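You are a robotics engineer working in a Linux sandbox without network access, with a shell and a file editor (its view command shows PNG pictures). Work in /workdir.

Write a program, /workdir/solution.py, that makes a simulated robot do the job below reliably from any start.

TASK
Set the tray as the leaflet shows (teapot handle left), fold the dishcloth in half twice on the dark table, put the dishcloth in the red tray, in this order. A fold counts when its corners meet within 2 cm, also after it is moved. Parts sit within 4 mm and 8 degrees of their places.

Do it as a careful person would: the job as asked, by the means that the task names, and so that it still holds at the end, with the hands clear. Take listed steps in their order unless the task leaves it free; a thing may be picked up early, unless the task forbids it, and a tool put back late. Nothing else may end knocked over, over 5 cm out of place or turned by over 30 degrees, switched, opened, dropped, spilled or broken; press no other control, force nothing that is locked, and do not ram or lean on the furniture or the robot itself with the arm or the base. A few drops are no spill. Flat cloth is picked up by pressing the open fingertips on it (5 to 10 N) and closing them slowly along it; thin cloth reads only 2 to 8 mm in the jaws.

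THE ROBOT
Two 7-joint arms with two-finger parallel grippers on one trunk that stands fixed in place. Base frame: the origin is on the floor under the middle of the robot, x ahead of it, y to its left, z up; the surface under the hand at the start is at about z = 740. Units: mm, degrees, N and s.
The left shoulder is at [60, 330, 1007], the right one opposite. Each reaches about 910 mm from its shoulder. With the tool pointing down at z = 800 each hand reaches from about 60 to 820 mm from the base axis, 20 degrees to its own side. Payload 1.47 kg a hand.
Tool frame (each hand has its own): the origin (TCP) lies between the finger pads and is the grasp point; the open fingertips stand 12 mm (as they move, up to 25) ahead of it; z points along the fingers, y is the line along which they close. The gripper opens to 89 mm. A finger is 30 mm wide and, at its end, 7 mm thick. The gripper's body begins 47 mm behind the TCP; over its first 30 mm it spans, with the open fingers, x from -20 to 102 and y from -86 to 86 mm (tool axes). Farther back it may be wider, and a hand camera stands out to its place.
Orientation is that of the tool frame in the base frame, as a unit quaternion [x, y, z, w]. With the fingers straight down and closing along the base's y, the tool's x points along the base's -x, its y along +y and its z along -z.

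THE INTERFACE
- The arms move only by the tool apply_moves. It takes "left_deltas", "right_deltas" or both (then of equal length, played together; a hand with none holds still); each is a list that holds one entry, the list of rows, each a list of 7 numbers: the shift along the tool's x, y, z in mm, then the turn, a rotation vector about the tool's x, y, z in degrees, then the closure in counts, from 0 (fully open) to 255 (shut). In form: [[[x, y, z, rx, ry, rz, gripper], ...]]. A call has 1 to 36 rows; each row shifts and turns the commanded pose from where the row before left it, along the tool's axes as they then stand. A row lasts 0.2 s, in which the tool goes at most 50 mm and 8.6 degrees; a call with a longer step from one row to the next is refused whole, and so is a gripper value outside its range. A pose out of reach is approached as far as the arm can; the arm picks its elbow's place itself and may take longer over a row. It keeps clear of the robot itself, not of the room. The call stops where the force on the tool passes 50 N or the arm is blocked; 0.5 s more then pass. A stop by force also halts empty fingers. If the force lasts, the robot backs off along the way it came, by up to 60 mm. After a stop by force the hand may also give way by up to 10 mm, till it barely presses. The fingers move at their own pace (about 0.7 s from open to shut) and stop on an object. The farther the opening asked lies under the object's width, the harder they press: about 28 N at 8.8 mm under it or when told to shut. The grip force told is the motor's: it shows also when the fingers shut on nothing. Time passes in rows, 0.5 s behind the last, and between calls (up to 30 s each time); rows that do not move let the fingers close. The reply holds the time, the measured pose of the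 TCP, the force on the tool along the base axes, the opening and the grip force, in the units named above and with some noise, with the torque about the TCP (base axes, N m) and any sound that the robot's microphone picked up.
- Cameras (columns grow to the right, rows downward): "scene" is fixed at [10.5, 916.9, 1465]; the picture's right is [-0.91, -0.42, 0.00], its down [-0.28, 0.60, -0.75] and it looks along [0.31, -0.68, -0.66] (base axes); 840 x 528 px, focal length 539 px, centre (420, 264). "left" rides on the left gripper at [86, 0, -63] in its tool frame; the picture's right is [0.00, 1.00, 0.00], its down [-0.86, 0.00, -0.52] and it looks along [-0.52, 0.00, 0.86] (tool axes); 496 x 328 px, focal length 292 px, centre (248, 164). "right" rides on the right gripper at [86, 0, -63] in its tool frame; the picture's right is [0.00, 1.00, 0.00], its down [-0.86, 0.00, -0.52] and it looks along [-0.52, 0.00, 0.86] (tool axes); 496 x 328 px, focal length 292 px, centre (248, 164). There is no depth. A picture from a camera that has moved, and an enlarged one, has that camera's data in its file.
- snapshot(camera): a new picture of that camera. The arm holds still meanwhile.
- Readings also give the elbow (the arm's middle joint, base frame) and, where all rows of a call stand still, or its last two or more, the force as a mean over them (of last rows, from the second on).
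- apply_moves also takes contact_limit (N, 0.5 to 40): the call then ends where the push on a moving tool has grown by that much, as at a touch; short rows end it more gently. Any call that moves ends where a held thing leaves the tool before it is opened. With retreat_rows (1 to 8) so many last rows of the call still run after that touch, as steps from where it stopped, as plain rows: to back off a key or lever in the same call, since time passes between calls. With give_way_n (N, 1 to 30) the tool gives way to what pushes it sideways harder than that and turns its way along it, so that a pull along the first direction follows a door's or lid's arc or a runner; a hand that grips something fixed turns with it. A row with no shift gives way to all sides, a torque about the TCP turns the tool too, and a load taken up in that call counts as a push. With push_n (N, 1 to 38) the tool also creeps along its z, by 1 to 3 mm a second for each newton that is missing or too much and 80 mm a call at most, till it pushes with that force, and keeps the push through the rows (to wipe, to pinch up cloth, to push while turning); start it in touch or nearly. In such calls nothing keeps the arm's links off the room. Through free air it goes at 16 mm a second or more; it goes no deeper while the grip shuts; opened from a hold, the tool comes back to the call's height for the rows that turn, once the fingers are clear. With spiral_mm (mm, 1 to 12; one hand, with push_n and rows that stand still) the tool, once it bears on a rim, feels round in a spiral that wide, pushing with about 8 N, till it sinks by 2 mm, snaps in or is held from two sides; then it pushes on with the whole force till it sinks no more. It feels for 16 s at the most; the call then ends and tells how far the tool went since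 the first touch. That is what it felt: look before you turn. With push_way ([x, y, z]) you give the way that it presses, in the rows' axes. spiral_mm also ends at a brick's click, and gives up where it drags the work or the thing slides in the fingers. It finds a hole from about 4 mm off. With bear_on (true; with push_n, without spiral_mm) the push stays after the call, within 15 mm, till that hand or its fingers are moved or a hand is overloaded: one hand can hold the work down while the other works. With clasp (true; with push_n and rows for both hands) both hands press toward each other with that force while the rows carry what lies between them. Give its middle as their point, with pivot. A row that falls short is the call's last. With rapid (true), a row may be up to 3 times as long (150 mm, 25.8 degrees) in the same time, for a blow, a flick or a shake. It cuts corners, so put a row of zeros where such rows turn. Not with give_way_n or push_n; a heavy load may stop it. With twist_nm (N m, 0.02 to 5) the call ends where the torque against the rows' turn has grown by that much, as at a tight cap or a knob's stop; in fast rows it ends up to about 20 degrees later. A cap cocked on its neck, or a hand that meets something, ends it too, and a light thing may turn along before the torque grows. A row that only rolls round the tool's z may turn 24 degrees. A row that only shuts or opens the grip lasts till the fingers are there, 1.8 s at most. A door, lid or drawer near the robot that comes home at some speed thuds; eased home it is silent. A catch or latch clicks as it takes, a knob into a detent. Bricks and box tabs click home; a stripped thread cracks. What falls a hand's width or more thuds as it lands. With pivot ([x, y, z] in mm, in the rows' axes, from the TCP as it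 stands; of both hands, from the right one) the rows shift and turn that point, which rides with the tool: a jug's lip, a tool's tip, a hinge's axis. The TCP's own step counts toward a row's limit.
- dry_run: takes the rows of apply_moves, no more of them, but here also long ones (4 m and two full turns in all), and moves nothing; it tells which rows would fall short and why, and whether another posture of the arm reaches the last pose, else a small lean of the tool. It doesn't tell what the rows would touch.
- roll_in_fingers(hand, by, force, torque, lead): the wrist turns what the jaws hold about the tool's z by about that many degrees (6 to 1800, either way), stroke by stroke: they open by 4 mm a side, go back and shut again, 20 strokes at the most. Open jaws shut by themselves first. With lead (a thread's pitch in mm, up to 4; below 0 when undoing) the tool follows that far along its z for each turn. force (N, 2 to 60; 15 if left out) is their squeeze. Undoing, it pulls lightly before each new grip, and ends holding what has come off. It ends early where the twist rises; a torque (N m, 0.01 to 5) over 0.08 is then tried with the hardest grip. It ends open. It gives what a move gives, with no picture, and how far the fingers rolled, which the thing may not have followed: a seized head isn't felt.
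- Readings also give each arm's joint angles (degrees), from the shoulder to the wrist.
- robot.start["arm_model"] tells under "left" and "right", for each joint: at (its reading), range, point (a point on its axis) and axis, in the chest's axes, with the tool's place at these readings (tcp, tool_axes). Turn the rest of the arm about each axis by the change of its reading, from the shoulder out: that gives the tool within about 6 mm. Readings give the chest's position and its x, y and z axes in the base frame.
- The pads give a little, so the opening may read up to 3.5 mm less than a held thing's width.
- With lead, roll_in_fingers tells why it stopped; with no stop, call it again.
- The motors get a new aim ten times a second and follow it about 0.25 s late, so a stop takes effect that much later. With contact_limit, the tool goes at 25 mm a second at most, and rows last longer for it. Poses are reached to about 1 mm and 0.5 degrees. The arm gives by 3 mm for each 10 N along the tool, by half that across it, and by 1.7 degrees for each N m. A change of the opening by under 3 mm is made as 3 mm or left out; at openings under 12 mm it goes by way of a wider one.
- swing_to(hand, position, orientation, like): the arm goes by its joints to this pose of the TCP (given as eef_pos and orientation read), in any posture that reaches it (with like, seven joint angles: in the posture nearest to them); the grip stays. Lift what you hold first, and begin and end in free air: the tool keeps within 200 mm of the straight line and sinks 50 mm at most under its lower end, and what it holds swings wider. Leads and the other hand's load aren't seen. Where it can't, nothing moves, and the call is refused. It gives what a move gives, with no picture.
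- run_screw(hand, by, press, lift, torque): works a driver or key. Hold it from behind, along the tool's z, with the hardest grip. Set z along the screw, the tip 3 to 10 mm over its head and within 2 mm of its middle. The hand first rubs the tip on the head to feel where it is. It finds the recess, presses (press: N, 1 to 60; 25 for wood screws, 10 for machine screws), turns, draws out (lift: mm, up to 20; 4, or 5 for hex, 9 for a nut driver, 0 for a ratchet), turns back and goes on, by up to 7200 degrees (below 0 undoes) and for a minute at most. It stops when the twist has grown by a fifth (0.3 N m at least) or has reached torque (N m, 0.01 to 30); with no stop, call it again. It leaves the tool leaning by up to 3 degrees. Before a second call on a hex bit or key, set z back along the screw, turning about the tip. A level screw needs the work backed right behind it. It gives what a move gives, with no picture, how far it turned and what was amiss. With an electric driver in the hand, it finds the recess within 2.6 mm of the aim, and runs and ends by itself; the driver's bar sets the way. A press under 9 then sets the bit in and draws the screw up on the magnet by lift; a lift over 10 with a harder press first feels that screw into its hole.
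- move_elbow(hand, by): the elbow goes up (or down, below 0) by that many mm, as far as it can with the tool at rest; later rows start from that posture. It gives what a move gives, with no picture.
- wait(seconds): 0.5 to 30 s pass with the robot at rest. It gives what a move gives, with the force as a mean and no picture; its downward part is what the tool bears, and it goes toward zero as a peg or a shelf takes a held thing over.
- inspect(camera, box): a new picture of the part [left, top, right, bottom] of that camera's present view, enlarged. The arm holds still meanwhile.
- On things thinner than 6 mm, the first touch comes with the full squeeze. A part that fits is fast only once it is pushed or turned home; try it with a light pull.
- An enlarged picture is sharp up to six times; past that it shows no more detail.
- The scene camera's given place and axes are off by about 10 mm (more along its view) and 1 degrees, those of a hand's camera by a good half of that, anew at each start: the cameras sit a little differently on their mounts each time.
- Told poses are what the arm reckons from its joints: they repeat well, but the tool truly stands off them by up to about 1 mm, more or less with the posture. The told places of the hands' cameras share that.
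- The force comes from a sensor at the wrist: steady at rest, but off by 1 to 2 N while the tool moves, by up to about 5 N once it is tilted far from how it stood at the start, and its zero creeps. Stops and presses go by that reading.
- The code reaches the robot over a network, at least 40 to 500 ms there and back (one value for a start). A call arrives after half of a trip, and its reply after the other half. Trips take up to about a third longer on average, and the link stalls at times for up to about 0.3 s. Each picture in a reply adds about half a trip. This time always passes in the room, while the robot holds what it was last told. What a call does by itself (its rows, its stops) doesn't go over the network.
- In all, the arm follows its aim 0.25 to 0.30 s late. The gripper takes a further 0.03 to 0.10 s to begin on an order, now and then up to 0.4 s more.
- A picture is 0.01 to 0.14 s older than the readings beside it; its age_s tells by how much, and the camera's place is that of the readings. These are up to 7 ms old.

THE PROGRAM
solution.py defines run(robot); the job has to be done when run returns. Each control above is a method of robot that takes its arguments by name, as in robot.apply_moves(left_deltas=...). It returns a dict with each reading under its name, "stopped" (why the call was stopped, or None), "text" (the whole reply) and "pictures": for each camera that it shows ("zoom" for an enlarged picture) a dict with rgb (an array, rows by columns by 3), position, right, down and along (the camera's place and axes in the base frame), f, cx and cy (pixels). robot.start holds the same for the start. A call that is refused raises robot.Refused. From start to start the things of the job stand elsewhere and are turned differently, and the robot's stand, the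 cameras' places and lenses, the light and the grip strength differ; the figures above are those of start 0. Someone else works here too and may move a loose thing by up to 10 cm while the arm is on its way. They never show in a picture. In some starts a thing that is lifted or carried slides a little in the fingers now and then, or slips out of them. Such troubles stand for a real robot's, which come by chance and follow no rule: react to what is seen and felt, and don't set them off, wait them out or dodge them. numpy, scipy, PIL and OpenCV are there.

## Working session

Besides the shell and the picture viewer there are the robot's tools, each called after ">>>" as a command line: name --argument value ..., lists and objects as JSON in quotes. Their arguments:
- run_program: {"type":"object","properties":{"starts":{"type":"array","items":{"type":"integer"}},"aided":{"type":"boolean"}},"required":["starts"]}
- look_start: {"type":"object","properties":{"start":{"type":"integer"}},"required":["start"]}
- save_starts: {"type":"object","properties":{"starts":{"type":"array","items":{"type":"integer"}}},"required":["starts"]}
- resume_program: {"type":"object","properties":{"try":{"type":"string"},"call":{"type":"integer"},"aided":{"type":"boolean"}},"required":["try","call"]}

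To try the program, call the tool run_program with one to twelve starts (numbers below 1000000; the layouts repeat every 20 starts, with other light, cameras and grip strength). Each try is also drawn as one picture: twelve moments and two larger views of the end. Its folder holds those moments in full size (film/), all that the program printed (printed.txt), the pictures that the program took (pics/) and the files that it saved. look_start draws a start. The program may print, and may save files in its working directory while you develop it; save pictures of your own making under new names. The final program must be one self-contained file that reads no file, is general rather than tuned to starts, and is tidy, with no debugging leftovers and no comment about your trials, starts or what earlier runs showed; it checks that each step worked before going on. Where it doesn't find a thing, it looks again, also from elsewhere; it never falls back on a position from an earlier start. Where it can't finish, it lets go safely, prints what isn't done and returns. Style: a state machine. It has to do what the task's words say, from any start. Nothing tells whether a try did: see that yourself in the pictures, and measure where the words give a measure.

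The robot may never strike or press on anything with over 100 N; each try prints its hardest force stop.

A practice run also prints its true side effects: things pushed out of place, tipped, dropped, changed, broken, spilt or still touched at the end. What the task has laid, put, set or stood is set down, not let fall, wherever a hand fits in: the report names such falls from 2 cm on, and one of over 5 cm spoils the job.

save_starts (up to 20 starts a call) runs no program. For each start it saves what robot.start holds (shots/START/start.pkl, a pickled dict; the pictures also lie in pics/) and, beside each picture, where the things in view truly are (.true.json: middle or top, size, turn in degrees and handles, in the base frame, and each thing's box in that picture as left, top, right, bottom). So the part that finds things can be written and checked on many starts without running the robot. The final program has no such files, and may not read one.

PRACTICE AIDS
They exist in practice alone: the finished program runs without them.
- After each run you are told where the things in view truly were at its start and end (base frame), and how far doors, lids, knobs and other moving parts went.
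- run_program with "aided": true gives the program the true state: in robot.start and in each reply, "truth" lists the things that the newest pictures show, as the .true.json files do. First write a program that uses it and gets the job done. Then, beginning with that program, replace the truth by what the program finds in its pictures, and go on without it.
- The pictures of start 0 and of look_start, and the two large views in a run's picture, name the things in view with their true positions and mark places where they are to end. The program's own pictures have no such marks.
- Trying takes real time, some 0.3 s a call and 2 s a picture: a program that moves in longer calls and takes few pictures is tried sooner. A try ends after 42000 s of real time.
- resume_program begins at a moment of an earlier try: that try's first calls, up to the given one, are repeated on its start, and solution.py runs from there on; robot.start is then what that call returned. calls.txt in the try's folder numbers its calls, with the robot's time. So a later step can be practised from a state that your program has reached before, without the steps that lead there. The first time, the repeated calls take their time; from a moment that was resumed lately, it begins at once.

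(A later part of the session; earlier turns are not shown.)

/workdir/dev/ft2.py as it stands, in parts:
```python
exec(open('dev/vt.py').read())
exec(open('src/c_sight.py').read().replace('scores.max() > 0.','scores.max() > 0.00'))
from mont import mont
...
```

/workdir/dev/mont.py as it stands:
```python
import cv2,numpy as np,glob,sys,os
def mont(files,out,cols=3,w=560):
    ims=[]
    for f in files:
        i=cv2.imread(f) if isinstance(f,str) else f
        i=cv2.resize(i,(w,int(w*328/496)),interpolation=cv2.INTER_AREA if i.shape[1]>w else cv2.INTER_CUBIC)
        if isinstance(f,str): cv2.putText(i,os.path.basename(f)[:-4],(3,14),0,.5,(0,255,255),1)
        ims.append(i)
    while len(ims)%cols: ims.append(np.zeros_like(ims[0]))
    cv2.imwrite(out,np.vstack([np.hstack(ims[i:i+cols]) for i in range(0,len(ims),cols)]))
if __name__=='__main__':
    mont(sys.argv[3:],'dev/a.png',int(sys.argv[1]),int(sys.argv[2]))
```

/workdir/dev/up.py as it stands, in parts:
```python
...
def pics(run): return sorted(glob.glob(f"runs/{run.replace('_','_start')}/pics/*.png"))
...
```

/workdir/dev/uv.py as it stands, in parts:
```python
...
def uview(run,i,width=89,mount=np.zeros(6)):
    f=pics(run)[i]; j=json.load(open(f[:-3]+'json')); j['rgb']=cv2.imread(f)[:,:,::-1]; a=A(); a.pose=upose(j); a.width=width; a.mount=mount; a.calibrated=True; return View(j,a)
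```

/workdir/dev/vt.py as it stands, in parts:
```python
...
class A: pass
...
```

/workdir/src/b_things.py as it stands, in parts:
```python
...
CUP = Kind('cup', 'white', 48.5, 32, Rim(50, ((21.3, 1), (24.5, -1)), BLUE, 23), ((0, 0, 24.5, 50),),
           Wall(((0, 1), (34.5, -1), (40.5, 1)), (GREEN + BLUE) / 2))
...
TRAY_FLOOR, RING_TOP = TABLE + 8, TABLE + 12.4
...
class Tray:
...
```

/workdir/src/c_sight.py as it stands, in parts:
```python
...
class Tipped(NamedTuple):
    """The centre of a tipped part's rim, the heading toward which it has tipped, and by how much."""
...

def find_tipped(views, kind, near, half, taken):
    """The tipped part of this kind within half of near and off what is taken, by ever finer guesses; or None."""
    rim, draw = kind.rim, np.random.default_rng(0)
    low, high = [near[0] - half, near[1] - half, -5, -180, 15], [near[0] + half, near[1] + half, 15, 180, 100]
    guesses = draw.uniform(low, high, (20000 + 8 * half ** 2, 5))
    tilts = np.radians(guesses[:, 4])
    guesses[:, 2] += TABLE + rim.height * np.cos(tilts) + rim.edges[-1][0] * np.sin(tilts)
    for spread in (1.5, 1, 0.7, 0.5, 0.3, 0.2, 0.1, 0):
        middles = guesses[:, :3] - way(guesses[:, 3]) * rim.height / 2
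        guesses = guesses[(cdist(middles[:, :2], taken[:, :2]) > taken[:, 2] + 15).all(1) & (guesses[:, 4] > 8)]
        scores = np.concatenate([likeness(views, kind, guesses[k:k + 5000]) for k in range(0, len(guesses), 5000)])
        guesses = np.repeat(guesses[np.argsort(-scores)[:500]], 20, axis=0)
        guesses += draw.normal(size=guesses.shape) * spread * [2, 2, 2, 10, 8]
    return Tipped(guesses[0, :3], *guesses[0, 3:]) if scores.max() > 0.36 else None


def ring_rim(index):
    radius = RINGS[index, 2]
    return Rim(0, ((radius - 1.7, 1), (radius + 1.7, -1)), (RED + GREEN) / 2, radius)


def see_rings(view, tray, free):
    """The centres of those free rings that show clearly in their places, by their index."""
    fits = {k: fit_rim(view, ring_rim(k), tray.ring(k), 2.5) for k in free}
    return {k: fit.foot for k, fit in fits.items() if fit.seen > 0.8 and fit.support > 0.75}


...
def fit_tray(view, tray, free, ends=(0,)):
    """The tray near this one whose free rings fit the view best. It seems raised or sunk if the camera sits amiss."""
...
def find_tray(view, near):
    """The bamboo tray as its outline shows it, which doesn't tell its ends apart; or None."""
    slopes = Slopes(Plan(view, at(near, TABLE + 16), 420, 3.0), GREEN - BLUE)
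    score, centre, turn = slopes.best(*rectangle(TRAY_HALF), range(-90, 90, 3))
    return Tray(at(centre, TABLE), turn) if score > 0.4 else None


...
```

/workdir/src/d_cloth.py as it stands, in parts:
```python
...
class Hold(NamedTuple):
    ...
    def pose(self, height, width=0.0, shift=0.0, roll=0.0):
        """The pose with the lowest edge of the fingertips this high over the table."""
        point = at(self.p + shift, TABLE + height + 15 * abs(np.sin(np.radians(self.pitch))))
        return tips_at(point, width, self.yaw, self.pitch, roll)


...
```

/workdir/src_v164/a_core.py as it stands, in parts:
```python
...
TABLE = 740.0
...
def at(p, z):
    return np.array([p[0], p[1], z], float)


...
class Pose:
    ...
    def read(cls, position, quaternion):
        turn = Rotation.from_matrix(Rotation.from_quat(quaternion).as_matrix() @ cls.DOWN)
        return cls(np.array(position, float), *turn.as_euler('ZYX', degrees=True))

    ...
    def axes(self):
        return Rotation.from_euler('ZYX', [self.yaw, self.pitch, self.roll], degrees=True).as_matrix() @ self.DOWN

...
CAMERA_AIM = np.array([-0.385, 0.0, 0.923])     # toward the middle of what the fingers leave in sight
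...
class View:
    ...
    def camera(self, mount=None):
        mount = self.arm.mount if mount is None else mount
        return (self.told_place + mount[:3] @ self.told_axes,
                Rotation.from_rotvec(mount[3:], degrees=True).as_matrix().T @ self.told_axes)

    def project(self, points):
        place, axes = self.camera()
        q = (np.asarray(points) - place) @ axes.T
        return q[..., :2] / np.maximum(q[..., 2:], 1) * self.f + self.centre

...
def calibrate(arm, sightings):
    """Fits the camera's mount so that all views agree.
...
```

```bash
cd /workdir && cat src/f_fold.py; cat dev/up.py dev/uv.py; ls runs | tail -14; cat runs/165_start202/printed.txt
```

```text
# ---------------------------------------------------------------- folding the cloth

class ClothFolding:
    """The states in which both hands fold the dishcloth and lay it in the red tray. Each returns the next.

    The first fold hangs the cloth from its middle line and draws it out double, its open edge toward the robot.
    The second turns the right half over the left, so that all four corners lie at the near left.
    """

    HEM = 46.5              # how much of the edge is gathered for the second fold
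    LANDING = 56.0          # how far beyond the fingers that edge comes to lie
    LEFT_REACH = (335, -312)    # the farthest spot at which the left hand can take an edge

    def __init__(self, rig, table, then):
        self.rig, self.left, self.right, self.table, self.then = rig, rig.left, rig.right, table, then
        self.sheet = self.flat = self.hands = None
        self.folds, self.pulls, self.in_tray = 0, 0, False
        self.bite = 20.0        # how deep the second crease is taken
        self.settled = 0

    def look_at(self, target, distance, yaw):
        return look_at(self.right, at(target, TABLE), distance, yaw, self.table.hulls())

    def measure(self, near, distance, height, yaws=(180, 120, 240)):
        """Looks at the cloth, from elsewhere if need be, till a view shows all of it."""
        for farther, yaw in enumerate(yaws):
            view = self.look_at(near, distance + 50 * farther, yaw)
            sheet = view and find_sheet(view, near, TABLE + height)
            if sheet and sheet.whole:
                self.sheet = sheet
                return sheet
            near = sheet.centre if sheet else near
        raise Trouble('the dishcloth was not seen whole')

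    def travel(self, arm, goal, width):
        travel(arm, goal, self.table.hulls(), width=width)

    def withdraw_left(self):
        pose = self.left.pose
        self.left.move(pose.raised_to(max(pose.p[2], TABLE + 120)).shifted([-15, 50, 0]),
                       Pose(np.array([max(pose.p[0], 360), max(pose.p[1] + 200, 180), TABLE + 220]), pose.yaw))

    def check_leaflet(self):
        """Sees where the leaflet stands by now, since both hands are to work beside it."""
        with suppress(Trouble):
            self.table.locate_leaflet(self.left)
        self.left.go_to_rest()
        return self.find_cloth

    def find_cloth(self):
        tray = self.table.tray.centre
        for spot in ((450, tray[1] - 350), (450, tray[1] - 550), (620, tray[1] - 350), (400, tray[1] - 200)):
            view = self.look_at(spot, 500, 120)
            self.sheet = view and find_sheet(view, spot)
            if self.sheet:
                return self.find_red_tray if self.right.calibrated else self.fit_camera
        raise Trouble('the dishcloth was not found')

    def fit_camera(self):
        """Looks at the pattern from three sides and from afar, which shows how the camera sits on the hand."""
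        near = self.sheet.centre
        views = [self.look_at(near + X * ahead, distance, yaw)
                 for ahead, distance, yaw in ((0, 440, 270), (20, 480, 180), (60, 440, 90))]
        calibrate_on_cloth(self.right, views, near)
        if not self.right.calibrated:
            raise Trouble("the dishcloth's pattern was not seen well")
        calibrate_on_cloth(self.right, views + [self.look_at(near + [20, -200, 0], 500, 180)], near)
        return self.find_red_tray

    def locate_red_tray(self):
        known, cloth = self.table.red_tray, self.sheet.centre
        for spot in (known.centre if known else cloth - Y * 270, cloth - Y * 330, cloth + [150, -270, 0]):
            view = self.look_at(spot, 430, 180)
            red = view and find_red_tray(view, spot)
            if red:
                self.table.red_tray = red
                return red
        raise Trouble('the red tray was not found')

    def find_red_tray(self):
        self.locate_red_tray()
        return self.assess

    def assess(self):
        """Tells from the cloth's size how far the folding has got."""
        sheet = self.measure(self.sheet.centre + X * 60, 440, 1.5, (90, 180, 270))
        if sheet.size.min() > 230 and (not self.flat or sheet.measures(self.flat.size, 35, 15)):
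            if clearance(sheet.edge, self.table.leaflet.hull()) < 0 and self.pulls < 3:
                return self.free_cloth
            self.flat, self.folds = self.flat or sheet, 0
            return self.take_middle
        if not self.flat:
            raise Trouble('the dishcloth does not lie open')
        if self.table.red_tray.holds(sheet.centre[None]):
            return self.check_in_tray
        return self.check_double if sheet.size[1] > 0.75 * self.flat.size[1] else self.check_stack

    def free_cloth(self):
        """Slides the cloth out from under the leaflet's foot, which the right hand keeps from coming along.

        The left hand pulls evenly with a finger on either side of the caught threads, lest the weave be skewed.
        """
        sheet, leaflet, away = self.sheet, self.table.leaflet, -self.sheet.x
        stop = Hold(leaflet.foot_near(sheet.centre) + away * 10, leaflet.turn + 180, 22)
        hold = Hold(sheet.ends(stop.p, away)[1] - away * 30 + sheet.y * 4, sheet.turn)
        drag = EdgeGrip(self.rig, {self.left: hold}, -sheet.y, 36, 0)
        self.pulls += 1
        self.right.go_to_rest()
        self.travel(self.left, drag.over(self.left, 60), drag.opening)
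        self.travel(self.right, stop.pose(70, 0, away * 20), 0)
        self.right.must(stop.pose(4, 0, away * 20), stop.pose(4), pace=5, contact_limit=6)
        drag.bear_down(outer_share=0.5)
        drag.move(lambda arm, hold: [arm.pose.shifted(away * 30)], pace=4, hold=1, push_n=drag.FORCE, bear_on=True)
        drag.rise(60)
        self.withdraw_left()
        self.right.move(stop.pose(70, 0, away * 30), pace=15)
        return self.assess

    def take_middle(self):
        """Pinches both ends of the middle line."""
        sheet = self.sheet
        right, left = sheet.ends(sheet.centre, sheet.y)
        right = sheet.middle(right + sheet.y * 22, sheet.x) - sheet.x
        left = sheet.middle(left - sheet.y * 22, sheet.x) - sheet.x / 2
        yaw = heading(left - right)
        self.hands = Hands(self.rig, {self.right: Hold(right, yaw), self.left: Hold(left, yaw)})
        for arm, hold in self.hands.holds.items():
            self.travel(arm, hold.pose(100, 46), 46)
        self.confirm_unmoved()
        self.hands.pinch(46)
        if not self.hands.have_cloth():
            raise Trouble('the fingers did not get hold of the dishcloth')
        return self.lay_double

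    def confirm_unmoved(self):
        """Sees, from over the cloth, that its squares still are where they were measured."""
        squares = blue_squares(Plan(self.right.look(), self.sheet.centre, 220))
        gaps = np.linalg.norm(squares[:, None] - self.sheet.squares, axis=2)
        if not len(squares) or np.percentile(gaps.min(1), 70) > 8:
            raise Trouble('the dishcloth is not where it was')

    def lay_double(self):
        """Lifts the cloth till both halves hang, and draws them out on the table beside the red tray."""
        hands, red, length = self.hands, self.table.red_tray, self.sheet.size[0] / 2 - 27
        half = apart(*(hold.p for hold in hands.holds.values())) / 2
        x = min(red.centre[0] - 85, self.LEFT_REACH[0]) + 140
        y = max(red.hull()[:, 1].max() + 44, self.LEFT_REACH[1]) + self.sheet.size[1] / 2
        hands.holds = {self.right: Hold(at((x, y - half), TABLE), 90), self.left: Hold(at((x, y + half), TABLE), 90)}
        run = X * (1.15 * length + 25)
        hands.must(lambda arm, hold: [arm.pose.raised_to(hold.pose(length + 15).p[2]), hold.pose(length + 15, 0, -run)],
                   pace=25, hold=4)
        hands.must(lambda arm, hold: [hold.pose(length - 15, 0, X * 40 - run), hold.pose(10)], pace=18, hold=1)
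        hands.move(lambda arm, hold: [Step(width=25), Step(rows=2), arm.pose.shifted([25, 0, 12]),
                                      arm.pose.shifted([30, 0, 80])], pace=15)
        self.withdraw_left()
        self.sheet.centre = at((x - 70, y), TABLE)
        return self.check_double

    def check_double(self):
        """Halves that are out of line make the outline longer or wider than half the cloth."""
        sheet = self.measure(self.sheet.centre, 340, 3)
        self.folds = int(sheet.measures(self.flat.size / [2, 1], (8, 30), (15, 22)))
        if not self.folds:
            raise Trouble("the first fold's corners do not meet")
        return self.take_edge

    def take_edge(self):
        """Grips the right edge, the right hand by the crease and the left by the loose corners."""
        sheet, hem = self.sheet, self.HEM
        near, far = sheet.ends(sheet.centre - sheet.y * 105, sheet.x)
        holds = {self.right: Hold(sheet.ends(far - sheet.x * 25, sheet.y)[0] + sheet.y * hem, sheet.turn + 180, -14),
                 self.left: Hold(sheet.ends(near + sheet.x * 28, sheet.y)[0] + sheet.y * hem, sheet.turn)}
        self.hands = grip = EdgeGrip(self.rig, holds, -sheet.y, hem + 7, 2)
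        self.travel(self.right, grip.over(self.right, 100), grip.opening)
        self.travel(self.left, grip.over(self.left, 110).shifted(Y * 150), grip.opening)
        self.left.move(grip.over(self.left, 100))
        self.confirm_unmoved()
        grip.take()
        if grip.have_cloth() and self.left.width > 3.3:
            grip.must(lambda arm, hold: [hold.pose(25, 0, sheet.y * 15), hold.pose(48, 0, sheet.y * 45)],
                      pace=12, hold=2)
            spot = holds[self.left].p
            if cloth_share(self.left.look(), spot - sheet.y * 12, spot + sheet.y * 85) < 0.1:
                return self.turn_over
            grip.move(lambda arm, hold: [hold.pose(25, 0, sheet.y * 15)], pace=12)
        grip.give_back()
        raise Trouble('the fingers did not get both plies of the dishcloth')

    def turn_over(self):
        """Carries the edge over the left half, which slides a little meanwhile.

        The hands then creep on till they see that both ends of the crease have rolled to the middle of the cloth.
        A thicker grip goes with a rounder crease, which shows farther in.
        """
        sheet, hands, x, y = self.sheet, self.hands, self.sheet.x, self.sheet.y
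        half = apart(*sheet.ends(sheet.centre, y)) / 2
        hands.holds = {arm: hold._replace(p=sheet.ends(hold.p, y)[1] - y * (self.LANDING + 24) - x * 2)
                       for arm, hold in hands.holds.items()}
        corners = {self.left: sheet.corner(-1, 1), self.right: sheet.corner(1, 1)}
        hands.must(lambda arm, hold: [hold.pose(48)], pace=12, hold=2)
        for _ in range(10):
            shorts, lacks = [], []
            for arm, outward, aim in ((self.left, -x, self.right.width / 5 - 3.5), (self.right, x, 6)):
                view = arm.look()
                slide = corner_slide(view, corners[arm], outward, y)
                if slide is not None:
                    corners[arm] = corners[arm] + slide
                    hands.shift(x * (slide @ x) * (arm is self.left))
                past = corner_slide(view, at(corners[arm] - y * half, TABLE + 8), outward, -y)
                shorts.append((corners[arm] - hands.holds[arm].p) @ y - self.LANDING)
                lacks.append(shorts[-1] - 5 if past is None else aim - past @ y)
            wanted = np.minimum(np.multiply(lacks, 1.4), lacks[0] + 0.3 * lacks[1])
            steps = np.clip(wanted, np.subtract(shorts, 28), np.add(shorts, 8)).clip(0, 9)
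            for arm, step in zip(corners, steps):
                hands.holds[arm] = hands.holds[arm].moved(y * step)
            hands.must(lambda arm, hold: [hold.pose(48)], pace=8, hold=2)
            if max(steps) < 1.5:
                break
        hands.shift(y * 10)
        hands.must(lambda arm, hold: [hold.pose(15)], pace=8, hold=1)
        return self.smooth

    def smooth(self):
        """Opens the jaws forward, brushes the gathered edge over with the trailing fingers and strokes it flat."""
        hands, x, y = self.hands, self.sheet.x, self.sheet.y
        corner = Hold(hands.holds[self.left].p + y * 20 + x * 10, self.sheet.turn + 90)
        hands.move(lambda arm, hold: [Step(hold.pose(15, w, y * (w - 4) / 2), w) for w in (14, 24, 35, 46)],
                   pace=12, hold=2)
        hands.move(lambda arm, hold: [hold.pose(11, 46, y * 21), hold.pose(11, 46, y * 36),
                                      Step(hold.pose(13, 24, y * 50), 24, 5)], pace=6, hold=1)
        hands.shift(-y * 30)
        hands.stroke_flat(y)
        self.right.move(self.right.pose.shifted([40, -220, 120]))
        self.left.move(Step(corner.pose(50, 44), 44))
        Hands(self.rig, {self.left: corner}).knead()
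        self.withdraw_left()
        self.sheet.centre = self.sheet.centre + y * self.sheet.size[1] / 4
        return self.check_stack

    def top_corner(self):
        """The corner of the stack's top ply, known by its pattern."""
        flat, sheet = self.flat, self.sheet
        margin = flat.corner(1, -1) - flat.last_square(1, -1)
        return sheet.last_square(-1, 1) - turned(margin, sheet.turn - flat.turn)

    def stagger(self):
        """The way from the top ply's corner to that of the whole stack."""
        return self.sheet.corner(-1, 1) - self.top_corner()

    def corner_gap(self):
        """About how far apart the corners lie: plies that are out of line show at the top corner or in the size."""
        excess = self.sheet.size - self.flat.size / 2 - [0, 2]
        return max(np.linalg.norm(self.stagger()) + 3, 2 * abs(excess).max())

    def check_stack(self):
        self.measure(self.sheet.centre, 330, 9)
        self.folds = 1 + (self.corner_gap() < 20)
        return self.take_stack

    def take_stack(self):
        """Takes the second crease by its faces. The jaws shut evenly on its loop, so that no ply is dragged."""
        sheet, arm = self.sheet, self.right
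        self.locate_red_tray()
        beak = Beak(arm, at(sheet.ends(sheet.centre, sheet.y)[0], TABLE), sheet.turn)
        self.travel(arm, beak.step(-14, 80, 34).pose, 34)
        self.confirm_unmoved()
        beak.take(self.bite)
        if arm.width < (2.7 if self.bite < 30 else 2):
            beak.give_back()
            self.bite = min(self.bite + 6, 32)
            raise Trouble('the fingers did not get all plies of the folded dishcloth', self.check_stack)
        self.hands, self.bite = beak, 20.0
        top_is_short = self.stagger() @ sheet.y > 14
        return self.settle if self.corner_gap() > 17.5 and self.settled < 2 and not top_is_short else self.lay_in_tray

    def settle(self):
        """Draws the stack a little way by its lifted crease: the plies fall into line, and the top one draws back."""
        beak = self.hands
        self.right.must(beak.step(10, 58), beak.step(-5, 42, lean=30), pace=12, hold=1)
        beak.set_down(-20, 7)
        self.settled += 1
        self.knead(self.measure(self.sheet.centre - self.sheet.y * 30, 330, 9))
        return self.check_stack

    def lay_in_tray(self):
        """Draws the stack over the tray's rim and sets its crease down by the far side."""
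        red = self.table.red_tray
        beak = Beak(self.right, red.centre, red.turn)
        self.right.must(beak.step(190, 58), beak.step(95, 62), beak.step(20, 56), beak.step(-45, 42, lean=30),
                        pace=12, hold=1)
        beak.set_down(-60, 12)
        self.sheet.centre = red.centre
        return self.flatten

    def knead(self, sheet, red=None):
        """Ruffles the corners across the bend that the grip has left in them, which lays them flat."""
        spot = sheet.corner(-1, 1) + sheet.x * 38 - sheet.y * 28
        if red:
            spot = red.centre + turned(np.clip(turned(spot - red.centre, -red.turn), -64, 64), red.turn)
        hold = Hold(spot, sheet.turn + 90)
        self.travel(self.right, hold.pose(50, 44), 44)
        Hands(self.rig, {self.right: hold}).knead()

    def flatten(self):
        self.knead(self.measure(self.sheet.centre, 330, 14), self.locate_red_tray())
        return self.check_in_tray

    def check_in_tray(self):
        sheet = self.measure(self.sheet.centre, 330, 14)
        self.in_tray = self.locate_red_tray().holds(sheet.edge)
        self.folds = min(self.folds, 1 + (self.corner_gap() < 20))
        return self.then

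    def left_undone(self):
        steps = (("the first fold's corners do not meet", self.folds > 0),
                 ("the second fold's corners do not meet", self.folds > 1),
                 ('the dishcloth is not in the red tray', self.in_tray))
        return [lack for lack, done in steps if not done]

    def let_go(self):
        """Lowers cloth that is still held, opens the fingers and lifts both hands clear."""
        arms = self.left, self.right
        holding = [arm for arm in arms if arm.asked < 1 < arm.width]
        if holding:
            self.rig.move({arm: [arm.pose.raised_to(TABLE + 40)] for arm in holding}, pace=5, contact_limit=8)
            self.rig.move({arm: [Step(width=40)] for arm in holding}, hold=3)
        self.rig.move({arm: [arm.pose.raised_to(max(arm.pose.p[2], TABLE + 140))] for arm in arms}, pace=20)
        if self.left.pose.p[1] < 170:
            self.withdraw_left()

    def recover(self):
        self.let_go()
        self.right.go_to_rest()
        return self.check_leaflet
import sys,glob,cv2,json,numpy as np; sys.path.insert(0,'dev')
from mont import mont
def pics(run): return sorted(glob.glob(f"runs/{run.replace('_','_start')}/pics/*.png"))
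if __name__=='__main__':
    P=pics(sys.argv[1]); ims=[]
    for i in eval(sys.argv[4]):
        im=cv2.imread(P[i]); cv2.putText(im,f"{i} {P[i].split('/')[-1][:-4]}",(3,18),0,.7,(0,255,255),2); ims.append(im)
    mont(ims,'dev/a.png',int(sys.argv[2]),int(sys.argv[3]))
exec(open('dev/vt.py').read()); exec(open('src/e_tea.py').read())
import json
from up import pics
def upose(j):
    c=np.array([j['right'],j['down'],j['along']]); s,k=.5185,.8551
    ax=c.T@np.array([[0,1,0],[-k,0,-s],[-s,0,k]]); return Pose.read(np.array(j['position'])-ax@CAMERA_PLACE,Rotation.from_matrix(ax).as_quat())
def uview(run,i,width=89,mount=np.zeros(6)):
    f=pics(run)[i]; j=json.load(open(f[:-3]+'json')); j['rgb']=cv2.imread(f)[:,:,::-1]; a=A(); a.pose=upose(j); a.width=width; a.mount=mount; a.calibrated=True; return View(j,a)
163_start52
164_start52
165_start200
165_start201
165_start202
165_start207
165_start208
165_start212
165_start213
165_start214
165_start215
165_start216
165_start217
165_start218
take_stack: the dishcloth is not where it was
take_stack: the dishcloth is not where it was
take_stack: the dishcloth is not where it was
take_stack: the dishcloth is not where it was
Done.
```

```bash
cd /workdir && ls runs/165_start202 runs/165_start202/pics | grep -v json | tail -70 | tr '\n' ' '; ls runs/165_start202/pics/*.png | wc -l; tail -130 runs/165_start202/calls.txt | cut -c1-130 | head -100
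```

```text
198_left.png 200_left.png 205_left.png 208_left.png 210_left.png 217_left.png 219_left.png 221_left.png 223_left.png 227_left.png 230_right.png 232_right.png 234_right.png 237_right.png 239_right.png 241_right.png 243_right.png 247_right.png 259_right.png 264_right.png 273_left.png 276_left.png 277_right.png 279_left.png 280_right.png 282_left.png 283_right.png 302_right.png 305_right.png 307_right.png 311_left.png 314_right.png 316_right.png 319_right.png 321_right.png 323_right.png 325_right.png 329_left.png 333_right.png 335_right.png 337_right.png 339_right.png 341_right.png 343_right.png 348_left.png 351_right.png 353_right.png 355_right.png 357_right.png 359_right.png 361_right.png 366_left.png 369_right.png 371_right.png 373_right.png 375_right.png 377_right.png 380_right.png 388_right.png 396_right.png 398_right.png 400_right.png 408_right.png 416_right.png 418_right.png 420_right.png 429_right.png 431_right.png 438_right.png 440_right.png 124
264 466.2 s snapshot
265 470.4 s apply_moves
266 470.5 s snapshot
267 471.6 s apply_moves
268 473.6 s swing_to
269 477.2 s apply_moves
270 477.3 s snapshot
271 480.3 s swing_to
272 484.0 s apply_moves
273 484.1 s snapshot
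274 488.0 s apply_moves
275 488.1 s snapshot
276 492.4 s apply_moves
277 492.5 s snapshot
278 496.4 s apply_moves
279 496.5 s snapshot
280 500.4 s apply_moves
281 500.4 s snapshot
282 504.7 s apply_moves
283 504.8 s snapshot
284 506.8 s apply_moves
285 510.7 s swing_to
286 514.4 s apply_moves
287 514.5 s snapshot
288 516.9 s swing_to
289 520.5 s apply_moves
290 520.6 s snapshot
291 524.5 s apply_moves
292 524.6 s snapshot
293 529.0 s apply_moves
294 529.1 s snapshot
295 533.0 s apply_moves
296 533.1 s snapshot
297 537.0 s apply_moves
298 537.1 s snapshot
299 541.4 s apply_moves
300 541.5 s snapshot
301 542.8 s apply_moves
302 546.5 s swing_to
303 550.1 s apply_moves
304 550.2 s snapshot
305 553.3 s swing_to
306 556.9 s apply_moves
307 557.0 s snapshot
308 560.9 s apply_moves
309 561.0 s snapshot
310 565.3 s apply_moves
311 565.4 s snapshot
312 569.3 s apply_moves
313 569.4 s snapshot
314 573.2 s apply_moves
315 573.4 s snapshot
316 577.7 s apply_moves
317 577.8 s snapshot
318 579.7 s apply_moves
319 583.4 s swing_to
320 587.1 s apply_moves
321 587.2 s snapshot
322 589.6 s swing_to
323 593.3 s apply_moves
324 593.3 s snapshot
325 597.2 s apply_moves
326 597.3 s snapshot
327 601.7 s apply_moves
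328 601.8 s snapshot
329 605.9 s apply_moves
330 605.9 s snapshot
331 609.8 s apply_moves
332 609.9 s snapshot
333 614.2 s apply_moves
334 614.3 s snapshot
335 616.4 s apply_moves
336 619.1 s apply_moves
337 622.3 s apply_moves
338 624.6 s apply_moves
339 626.8 s apply_moves
340 630.9 s apply_moves
341 633.3 s apply_moves
342 633.4 s snapshot
343 637.3 s apply_moves
344 639.4 s apply_moves
345 642.0 s apply_moves
346 644.9 s apply_moves
347 646.5 s apply_moves
348 650.2 s apply_moves
349 650.3 s snapshot
350 654.2 s apply_moves
351 654.3 s snapshot
352 658.6 s apply_moves
353 658.7 s snapshot
354 660.8 s apply_moves
355 663.6 s apply_moves
356 666.9 s apply_moves
357 669.1 s apply_moves
358 671.5 s apply_moves
359 675.1 s apply_moves
360 677.6 s apply_moves
361 677.7 s snapshot
362 681.5 s apply_moves
363 683.6 s apply_moves
```

```bash
cd /workdir && python3 -c "
import sys; sys.path.insert(0,'dev')
from up import pics
P=pics('165_202'); print([(i,p.split('/')[-1]) for i,p in enumerate(P) if i>76])" ; python3 dev/up.py 165_202 4 496 "[81,82,83,87,89,90,91,96,97,98,110,112]"
```

```text
[(77, '279_left.png'), (78, '280_right.png'), (79, '282_left.png'), (80, '283_right.png'), (81, '302_right.png'), (82, '305_right.png'), (83, '307_right.png'), (84, '311_left.png'), (85, '314_right.png'), (86, '316_right.png'), (87, '319_right.png'), (88, '321_right.png'), (89, '323_right.png'), (90, '325_right.png'), (91, '329_left.png'), (92, '333_right.png'), (93, '335_right.png'), (94, '337_right.png'), (95, '339_right.png'), (96, '341_right.png'), (97, '343_right.png'), (98, '348_left.png'), (99, '351_right.png'), (100, '353_right.png'), (101, '355_right.png'), (102, '357_right.png'), (103, '359_right.png'), (104, '361_right.png'), (105, '366_left.png'), (106, '369_right.png'), (107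, '371_right.png'), (108, '373_right.png'), (109, '375_right.png'), (110, '377_right.png'), (111, '380_right.png'), (112, '388_right.png'), (113, '396_right.png'), (114, '398_right.png'), (115, '400_right.png'), (116, '408_right.png'), (117, '416_right.png'), (118, '418_right.png'), (119, '420_right.png'), (120, '429_right.png'), (121, '431_right.png'), (122, '438_right.png'), (123, '440_right.png')]
```

View /workdir/dev/a.png

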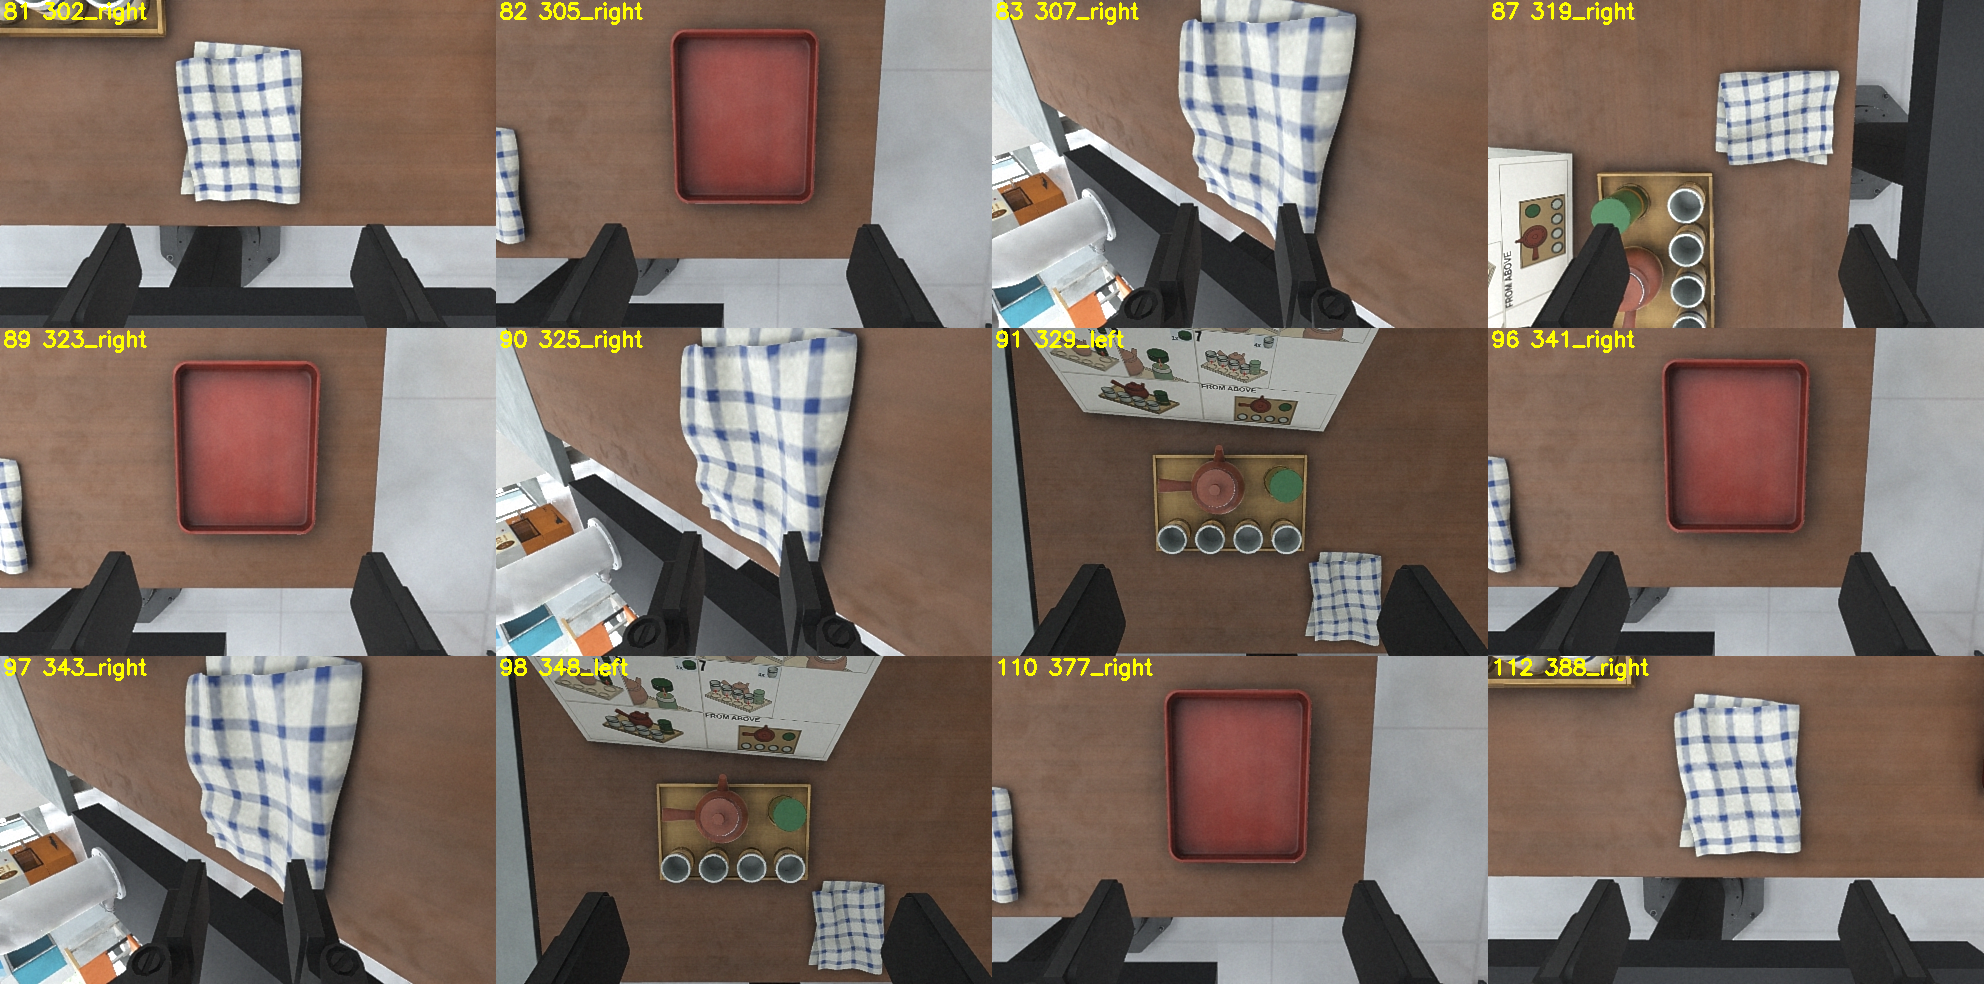

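```bash
cd /workdir && python3 dev/up.py 165_202 4 496 "[70,72,74,75,76,77,78,79,80,81,113,116,117,120,122]"
```

```text
(no output)
```

View /workdir/dev/a.png

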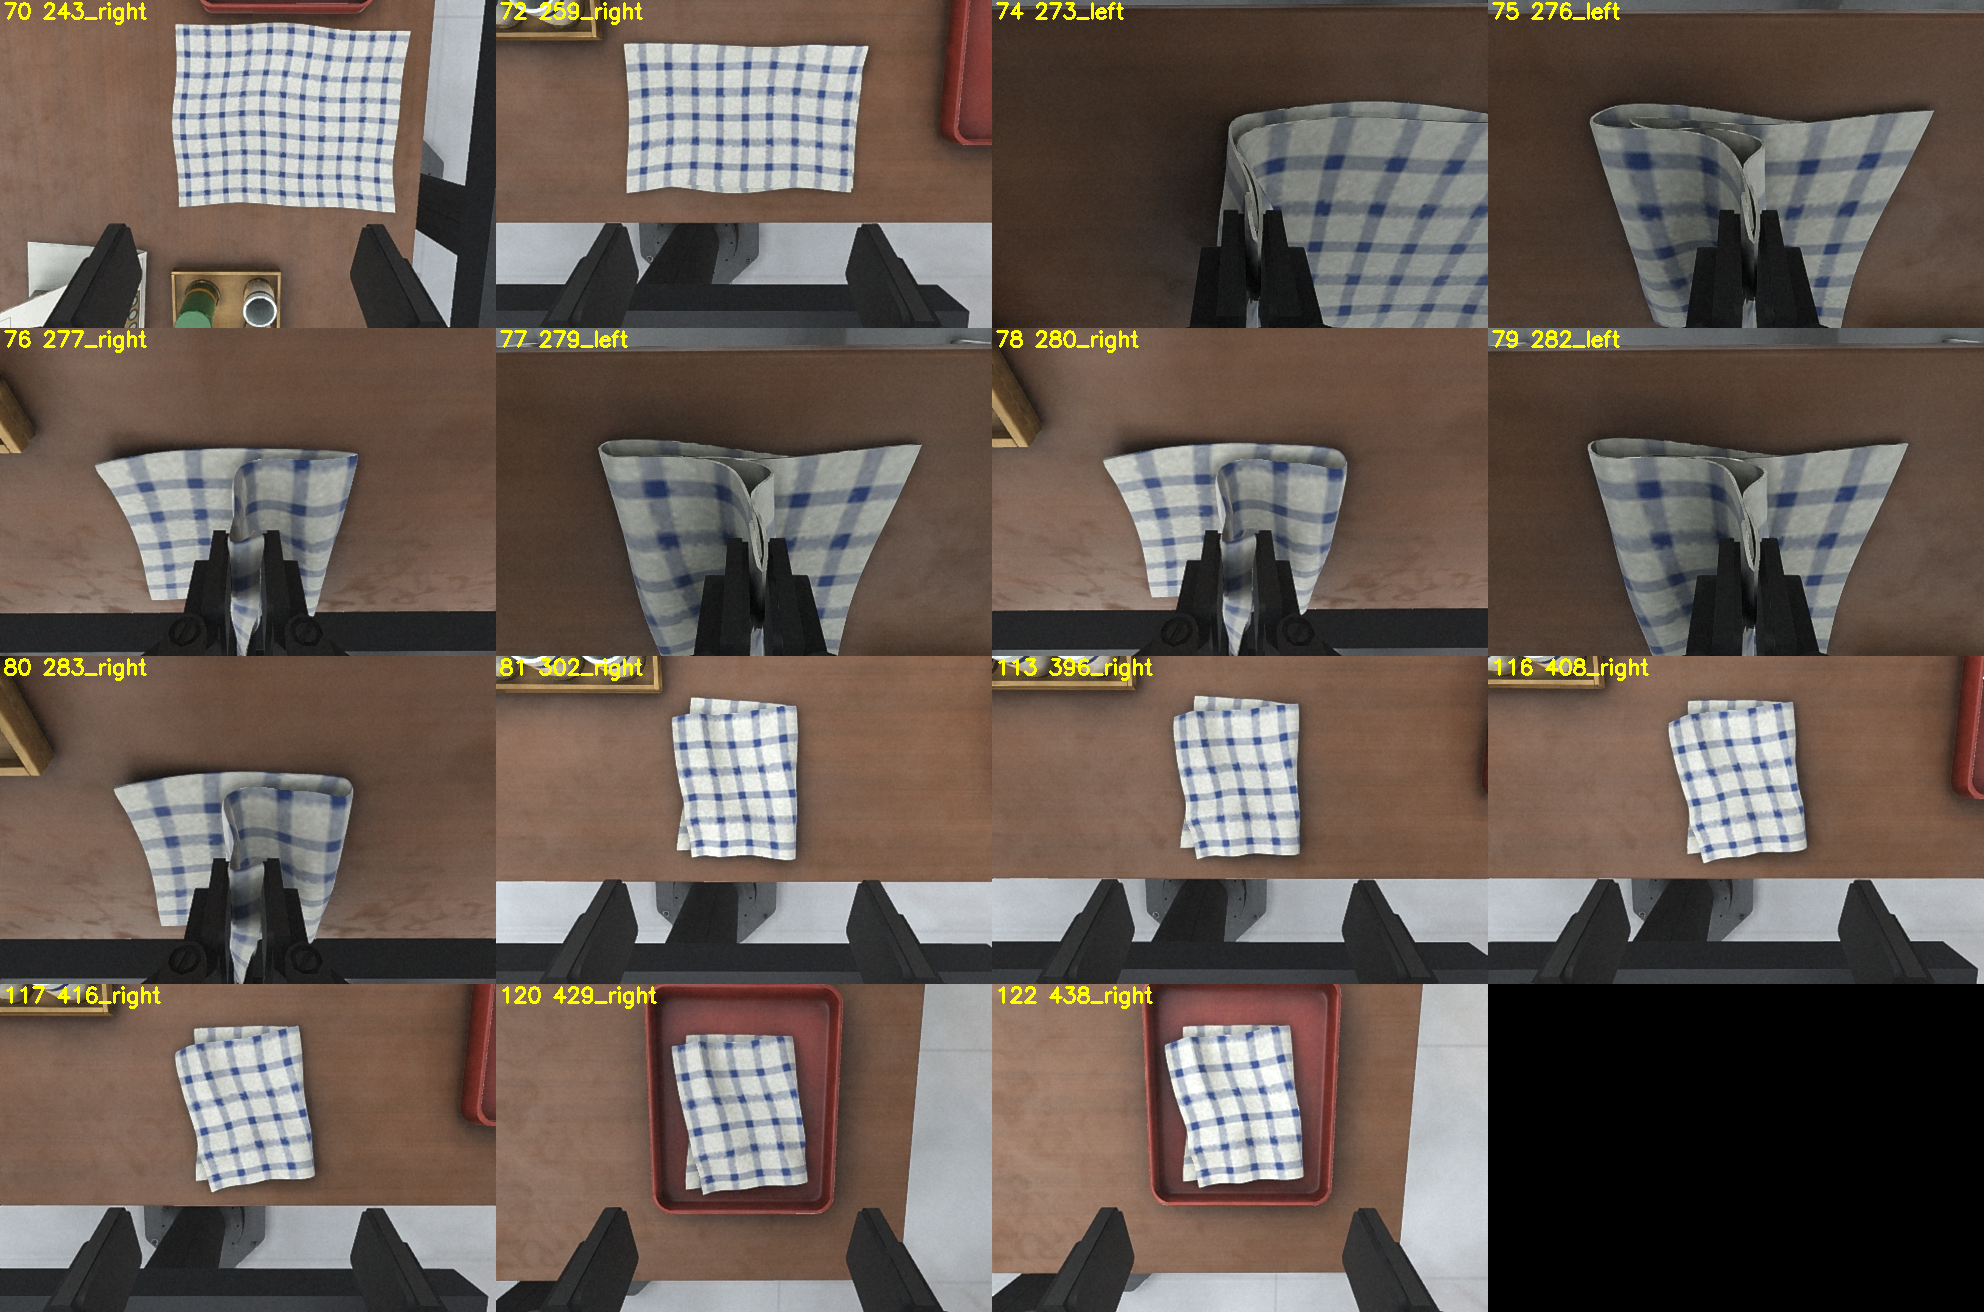

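```bash
cd /workdir && ls runs/165_start202 runs/163_start42; ls dev | tr '\n' ' '; cat dev/mk.sh dev/ts.sh dev/rel.sh dev/yy.sh dev/tt.sh; cat dev/mk2.py | head -60
```

```text
runs/163_start42:
calls.txt
film
film.png
log.txt
meta.pkl
pics
printed.txt
solution.py

runs/165_start202:
calls.txt
film
film.png
pics
printed.txt
solution.py
a.png az.py b.png bk.py c1.py c2.py cal9.pkl callno.py cl.py cmp.py cr.py crt.py devtools.py e1.py e10.py e11.py e12.py e1tab.py e2.py e3.py e4.py e5.py e6.py e7.py e8.py e9.py f1.py f10.py f11.py f12.py f13.py f14.py f15.py f16.py f1m.py f2.py f2p.py f3.py f4.py f5.py f6.py f7.py f8.py f9.py fc.py fit2.py ft.py ft2.py g1.py g2.py g3.py h0.py h1.py h2.py h3.py held.pkl held_r.pkl hem.py hook.py hp.py keys.py lab.py lay.pkl lf.py lib0.py m0.png m1.png m1.py m2.png m2.py m3.png m3.py m4.py meta.py mid_pars.py mk.sh mk2.py mk3.py mkr.py mkr.sh mkt.sh mkx.sh mont.py ms.py pars.py pl.py plan.py pp.py prof.py r1.py r2.py r3.py rd138.py rd140.py rd143.py rd144.py rd153.py rd155.py rd156.py rd157.py rd159.py rd162.py rd167.py rd168.py rd170.py rd171.py rd180.py rd190.py rd191.py rd197.py rd2.txt rd3.txt rdata.py rel.sh sh.py side.py sl.py sl2.py sl3.py sl4.py sub.py sum.sh t0.py t1.py t2.py t3.py t4.py t5.py t6.py tab.py tmp tr.py ts.sh tt.sh up.py uv.py v1.py v10.py v11.py v12.py v13.py v14.py v15.py v16.py v17.py v18.py v2.py v3.py v4.py v5.py v6.py v7.py v8.py v9.py vis0.py vt.py wt.py x0.py x1.py x2.py xx.sh y0.py y1.py yy.sh zr.py zs.py zz.py cd /workdir; cat src/[a-g]_*.py dev/devtools.py dev/pars.py dev/hook.py > solution.py; python3 -c "import solution"
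for d in /workdir/runs/$1_start*; do printf -- "--- ${d##*start}"; cut -c1-700 $d/log.txt | tr -d ',' | sed 's/-0\.0 /0 /g; s/\.0\b//g' | awk '/^ /{printf "%s",$0;next}{printf "\n%s",$0}END{print ""}' | tr -s ' '; done
cd /workdir; cat src/[a-g]_*.py > solution.py; python3 -c "import solution"
cd /workdir; (cat src/[a-g]_*.py dev/devtools.py dev/pars.py dev/hook.py dev/y0.py dev/y1.py; printf "RD="; cat dev/rd2.txt; echo; echo "def exp(rig):"; echo "    job=job_of(rig); L,R=rig.left,rig.right; $1") > solution.py; python3 -c "import solution"
cd /workdir; (cat src/[a-g]_*.py dev/devtools.py dev/pars.py dev/hook.py dev/t0.py; printf "RD="; cat dev/rd3.txt; echo; echo "def exp(rig):"; echo "    job=tea_of(rig); L,R=rig.left,rig.right; $1") > solution.py; python3 -c "import solution"
# data for resuming just before turn_over (call A) or before take_edge (call B), keyed by the right camera's focal length
exec(open('dev/vt.py').read())
import os
D=eval(open('dev/rd2.txt').read()) if os.path.exists('dev/rd2.txt') else {}
for r in sys.argv[1:]:
    d=r.replace('_','_start'); M=meta(d); C=[k for k,m in enumerate(M) if m['label'].startswith('confirm') and m['arm']=='right']; i=C[0]-1
    t0=[k for k,m in enumerate(M) if m['label']=='turn_over'][0]; j=[k for k in C if k<t0][-1]-1
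    S=[int(l.split()[0]) for l in open(f'runs/{d}/calls.txt') if 'snapshot' in l]
    s=find_sheet(mkview(M[i]),tc(M[i]).mean(0)); s2=find_sheet(mkview(M[j]),tc(M[j]).mean(0)+[85,0,0],743); T={t['name']:t for m in M for t in m['truth']}
    pk=lambda s:(s.edge[::2].round(1).tolist(),s.squares.round(1).tolist())
    D[r]=dict(key=[[t,*m['pose'][0]] for t,m in zip([float(l.split()[1]) for l in open(f'runs/{d}/calls.txt') if 'snapshot' in l],M)],mount={m['arm']:m['mount'].tolist() for m in M},flat=pk(s),dbl=pk(s2),tray=T['bamboo tea tray']['centre'],leaf=[(t['centre'],t['yaw']+90) for m in M for t in m['truth'] if 'leaflet' in t['name']][0])
    print(r,M[i]['pic']['f'],'flat',S[i],'double',S[j],'held',S[t0-1],'stack',S[[k for k,m in enumerate(M) if k>t0 and m['label']!='turn_over'][0]])
open('dev/rd2.txt','w').write(repr(D))
```

```bash
cd /workdir && cat dev/vt.py; cat runs/165_start216/printed.txt; cat > dev/v20.py <<'E'
exec(open('dev/uv.py').read())
def ucal(run):
    a=A(); a.mount=np.zeros(6); a.calibrated=False
    def V(i,w=89):
        v=uview(run,i,w); v.arm=a; return v
    v=V(0); tray=find_tray(v,at((520,230),TABLE)); tray=fit_tray(v,tray,range(6),(0,180)); tray=Tray(at(tray.centre,TABLE),tray.turn)
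    def S(ids):
        out=[]
        for i in ids:
            v=V(i); r=see_rings(v,fit_tray(v,tray,range(6)),range(6))
            if r: out.append((v,np.array(list(r)),v.project(list(r.values())),RING_TOP))
        return out
    s=S([2,3,4]); calibrate(a,s); calibrate(a,s+S([5,6])); return a.mount,tray
if __name__=='__main__':
    run='165_216'; m,tray=ucal(run); print(m,tray)
    for i in range(40,100):
        v=uview(run,i,89,m); p,ax=v.camera(); d=v.pose.axes@CAMERA_AIM; t=p+d*(TABLE+15-p[2])/d[2]
        print(i,t[:2].round(),round(np.linalg.norm(t-p)),round(v.pose.yaw),round(v.pose.pitch),end=' | ')
E
python3 dev/v20.py
```

```text
import sys,time; sys.path.insert(0,'dev')
for f in ('a_core','b_things','c_sight','d_cloth'): exec(open(f'src/{f}.py').read())
from meta import meta
KINDS={'clay teapot':TEAPOT,'tea strainer':STRAINER,'teapot lid':TEAPOT_LID,'green tea caddy':CADDY,'caddy lid':CADDY_LID,'tasting cup':CUP}
class A: pass
def mkview(m,arm=None):
    a=A(); a.pose=Pose.read(*m['pose']); a.width=m['width']; a.mount=m['mount']; v=View(m['pic'],a)
    if arm: v.arm=arm
    return v
def tfoot(t):
    f=at(t['centre'],t['foot_top_z'][0]); return f+turned([12.8,26.7,0],t['yaw']) if t['name']=='clay teapot' else f
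def R1(x): return np.round(x,1).tolist()
def tc(m):
    t=[t for t in m['truth'] if t['name']=='dishcloth']; return np.array(t[0]['own_corners'])[[1,0,2,3]] if t else None
carry: a move did not get through (stopped in row 5 (left hand): the held thing left the tool; the commanded pose is now the measured one)
take_tipped: the fingers did not shut squarely on the cup
take_tipped: the fingers did not shut squarely on the cup
take_tipped: the fingers met something above the cup
take_tipped: the fingers did not shut squarely on the cup
take_tipped: the fingers did not shut squarely on the cup
take_tipped: the fingers met something above the cup
Not done: the cup is not set; the cup is not set; the cup is not set; the cup is not set; the first fold's corners do not meet; the second fold's corners do not meet; the dishcloth is not in the red tray.
[ 2.15957559  0.94353199 11.76865794  0.08942088  0.33423529  0.06355771] Tray(centre=array([578., 221., 740.]), turn=0)
40 [588. 413.] 195 -170 0 | 41 [610. 416.] 136 -170 0 | 42 [624. 418.] 101 -170 0 | 43 [521. 226.] 514 -180 23 | 44 [686. 201.] 513 -180 23 | 45 [589. 245.] 273 -90 23 | 46 [585. 224.] 223 -180 23 | 47 [584. 206.] 273 90 23 | 48 [446. 132.] 374 180 23 | 49 [445. 373.] 374 180 23 | 50 [563. 492.] 392 -180 23 | 51 [705. 392.] 423 -180 23 | 52 [478. 184.] 353 -90 23 | 53 [486. 446.] 355 90 23 | 54 [659. 485.] 372 90 23 | 55 [390. 284.] 303 -90 23 | 56 [644. 122.] 424 -180 23 | 57 [526. 601.] 391 180 23 | 58 [570. 385.] 385 45 0 | 59 [558. 383.] 385 135 0 | 60 [562. 373.] 384 -135 0 | 61 [573. 374.] 385 -45 0 | 62 [451. 143.] 385 45 0 | 63 [439. 139.] 385 135 0 | 64 [442. 128.] 384 -135 0 | 65 [452. 131.] 384 -45 0 | 66 [521. -29.] 264 16 0 | 67 [513. -23.] 262 86 0 | 68 [508. -30.] 262 156 0 | 69 [518. 229.] 513 180 23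 | 70 [687. 202.] 513 -180 23 | 71 [588. 245.] 273 -90 23 | 72 [585. 222.] 223 180 23 | 73 [585. 205.] 272 90 23 | 74 [445. 133.] 375 180 23 | 75 [444. 371.] 372 180 23 | 76 [566. 494.] 393 -180 23 | 77 [705. 391.] 422 180 23 | 78 [479. 186.] 353 -90 23 | 79 [483. 445.] 353 90 23 | 80 [662. 485.] 373 90 23 | 81 [388. 285.] 304 -90 23 | 82 [645. 121.] 423 180 23 | 83 [525. 603.] 394 180 23 | 84 [571. 385.] 385 45 0 | 85 [558. 382.] 385 135 0 | 86 [562. 373.] 384 -135 0 | 87 [574. 373.] 385 -45 0 | 88 [447. 141.] 384 45 0 | 89 [441. 140.] 385 135 0 | 90 [444. 129.] 384 -135 0 | 91 [451. 129.] 384 -45 0 | 92 [481. -22.] 270 -66 -8 | 93 [484.  -7.] 267 4 0 | 94 [475.  -4.] 267 74 0 | 95 [518. 227.] 513 180 23 | 96 [686. 203.] 513 180 23 | 97 [587. 244.] 273 -90 23 | 98 [586. 223.] 224 180 23 | 99 [584. 205.] 273 90 23 | 
```

```bash
cd /workdir && python3 dev/up.py 165_216 4 496 "[42,43,50,51,54,57,58,59,60,61,62,66]"; cat > dev/v21.py <<'E'
__name__='x'; exec(open('dev/v20.py').read())
src=open('src/c_sight.py').read(); i=src.index('def find_tipped'); j=src.index('def ring_rim')
exec(src[i:j].replace("return Tipped(guesses[0, :3], *guesses[0, 3:]) if scores.max() > 0.36 else None","return guesses[0].round(),scores.max().round(2)"))
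run='165_216'; m,tray=ucal(run); V=lambda ids:[uview(run,i,89,m) for i in ids]; tk=np.zeros((1,4))
print(find_tipped(V(range(58,62)),CUP,(709,604),40,tk))
print(find_tipped(V([50,51,54,57]),CUP,(709,604),60,tk))
print(find_tipped(V(range(62,66)),CUP,(480,-30),60,tk))
print(find_tipped(V(range(66,69)),CUP,(515,-28),40,tk))
print(find_tipped(V(range(92,95)),CUP,(480,-10),40,tk))
E
python3 dev/v21.py
```

```text
(array([734., 595., 762., -16.,  89.]), np.float64(0.66))
(array([730., 598., 765.,  -9.,  96.]), np.float64(0.66))
(array([478., -85., 778., 188.,  97.]), np.float64(0.5))
(array([ 501.,  -53.,  753., -177.,   91.]), np.float64(0.5))
(array([445., -20., 747.,  87., 108.]), np.float64(0.53))
```

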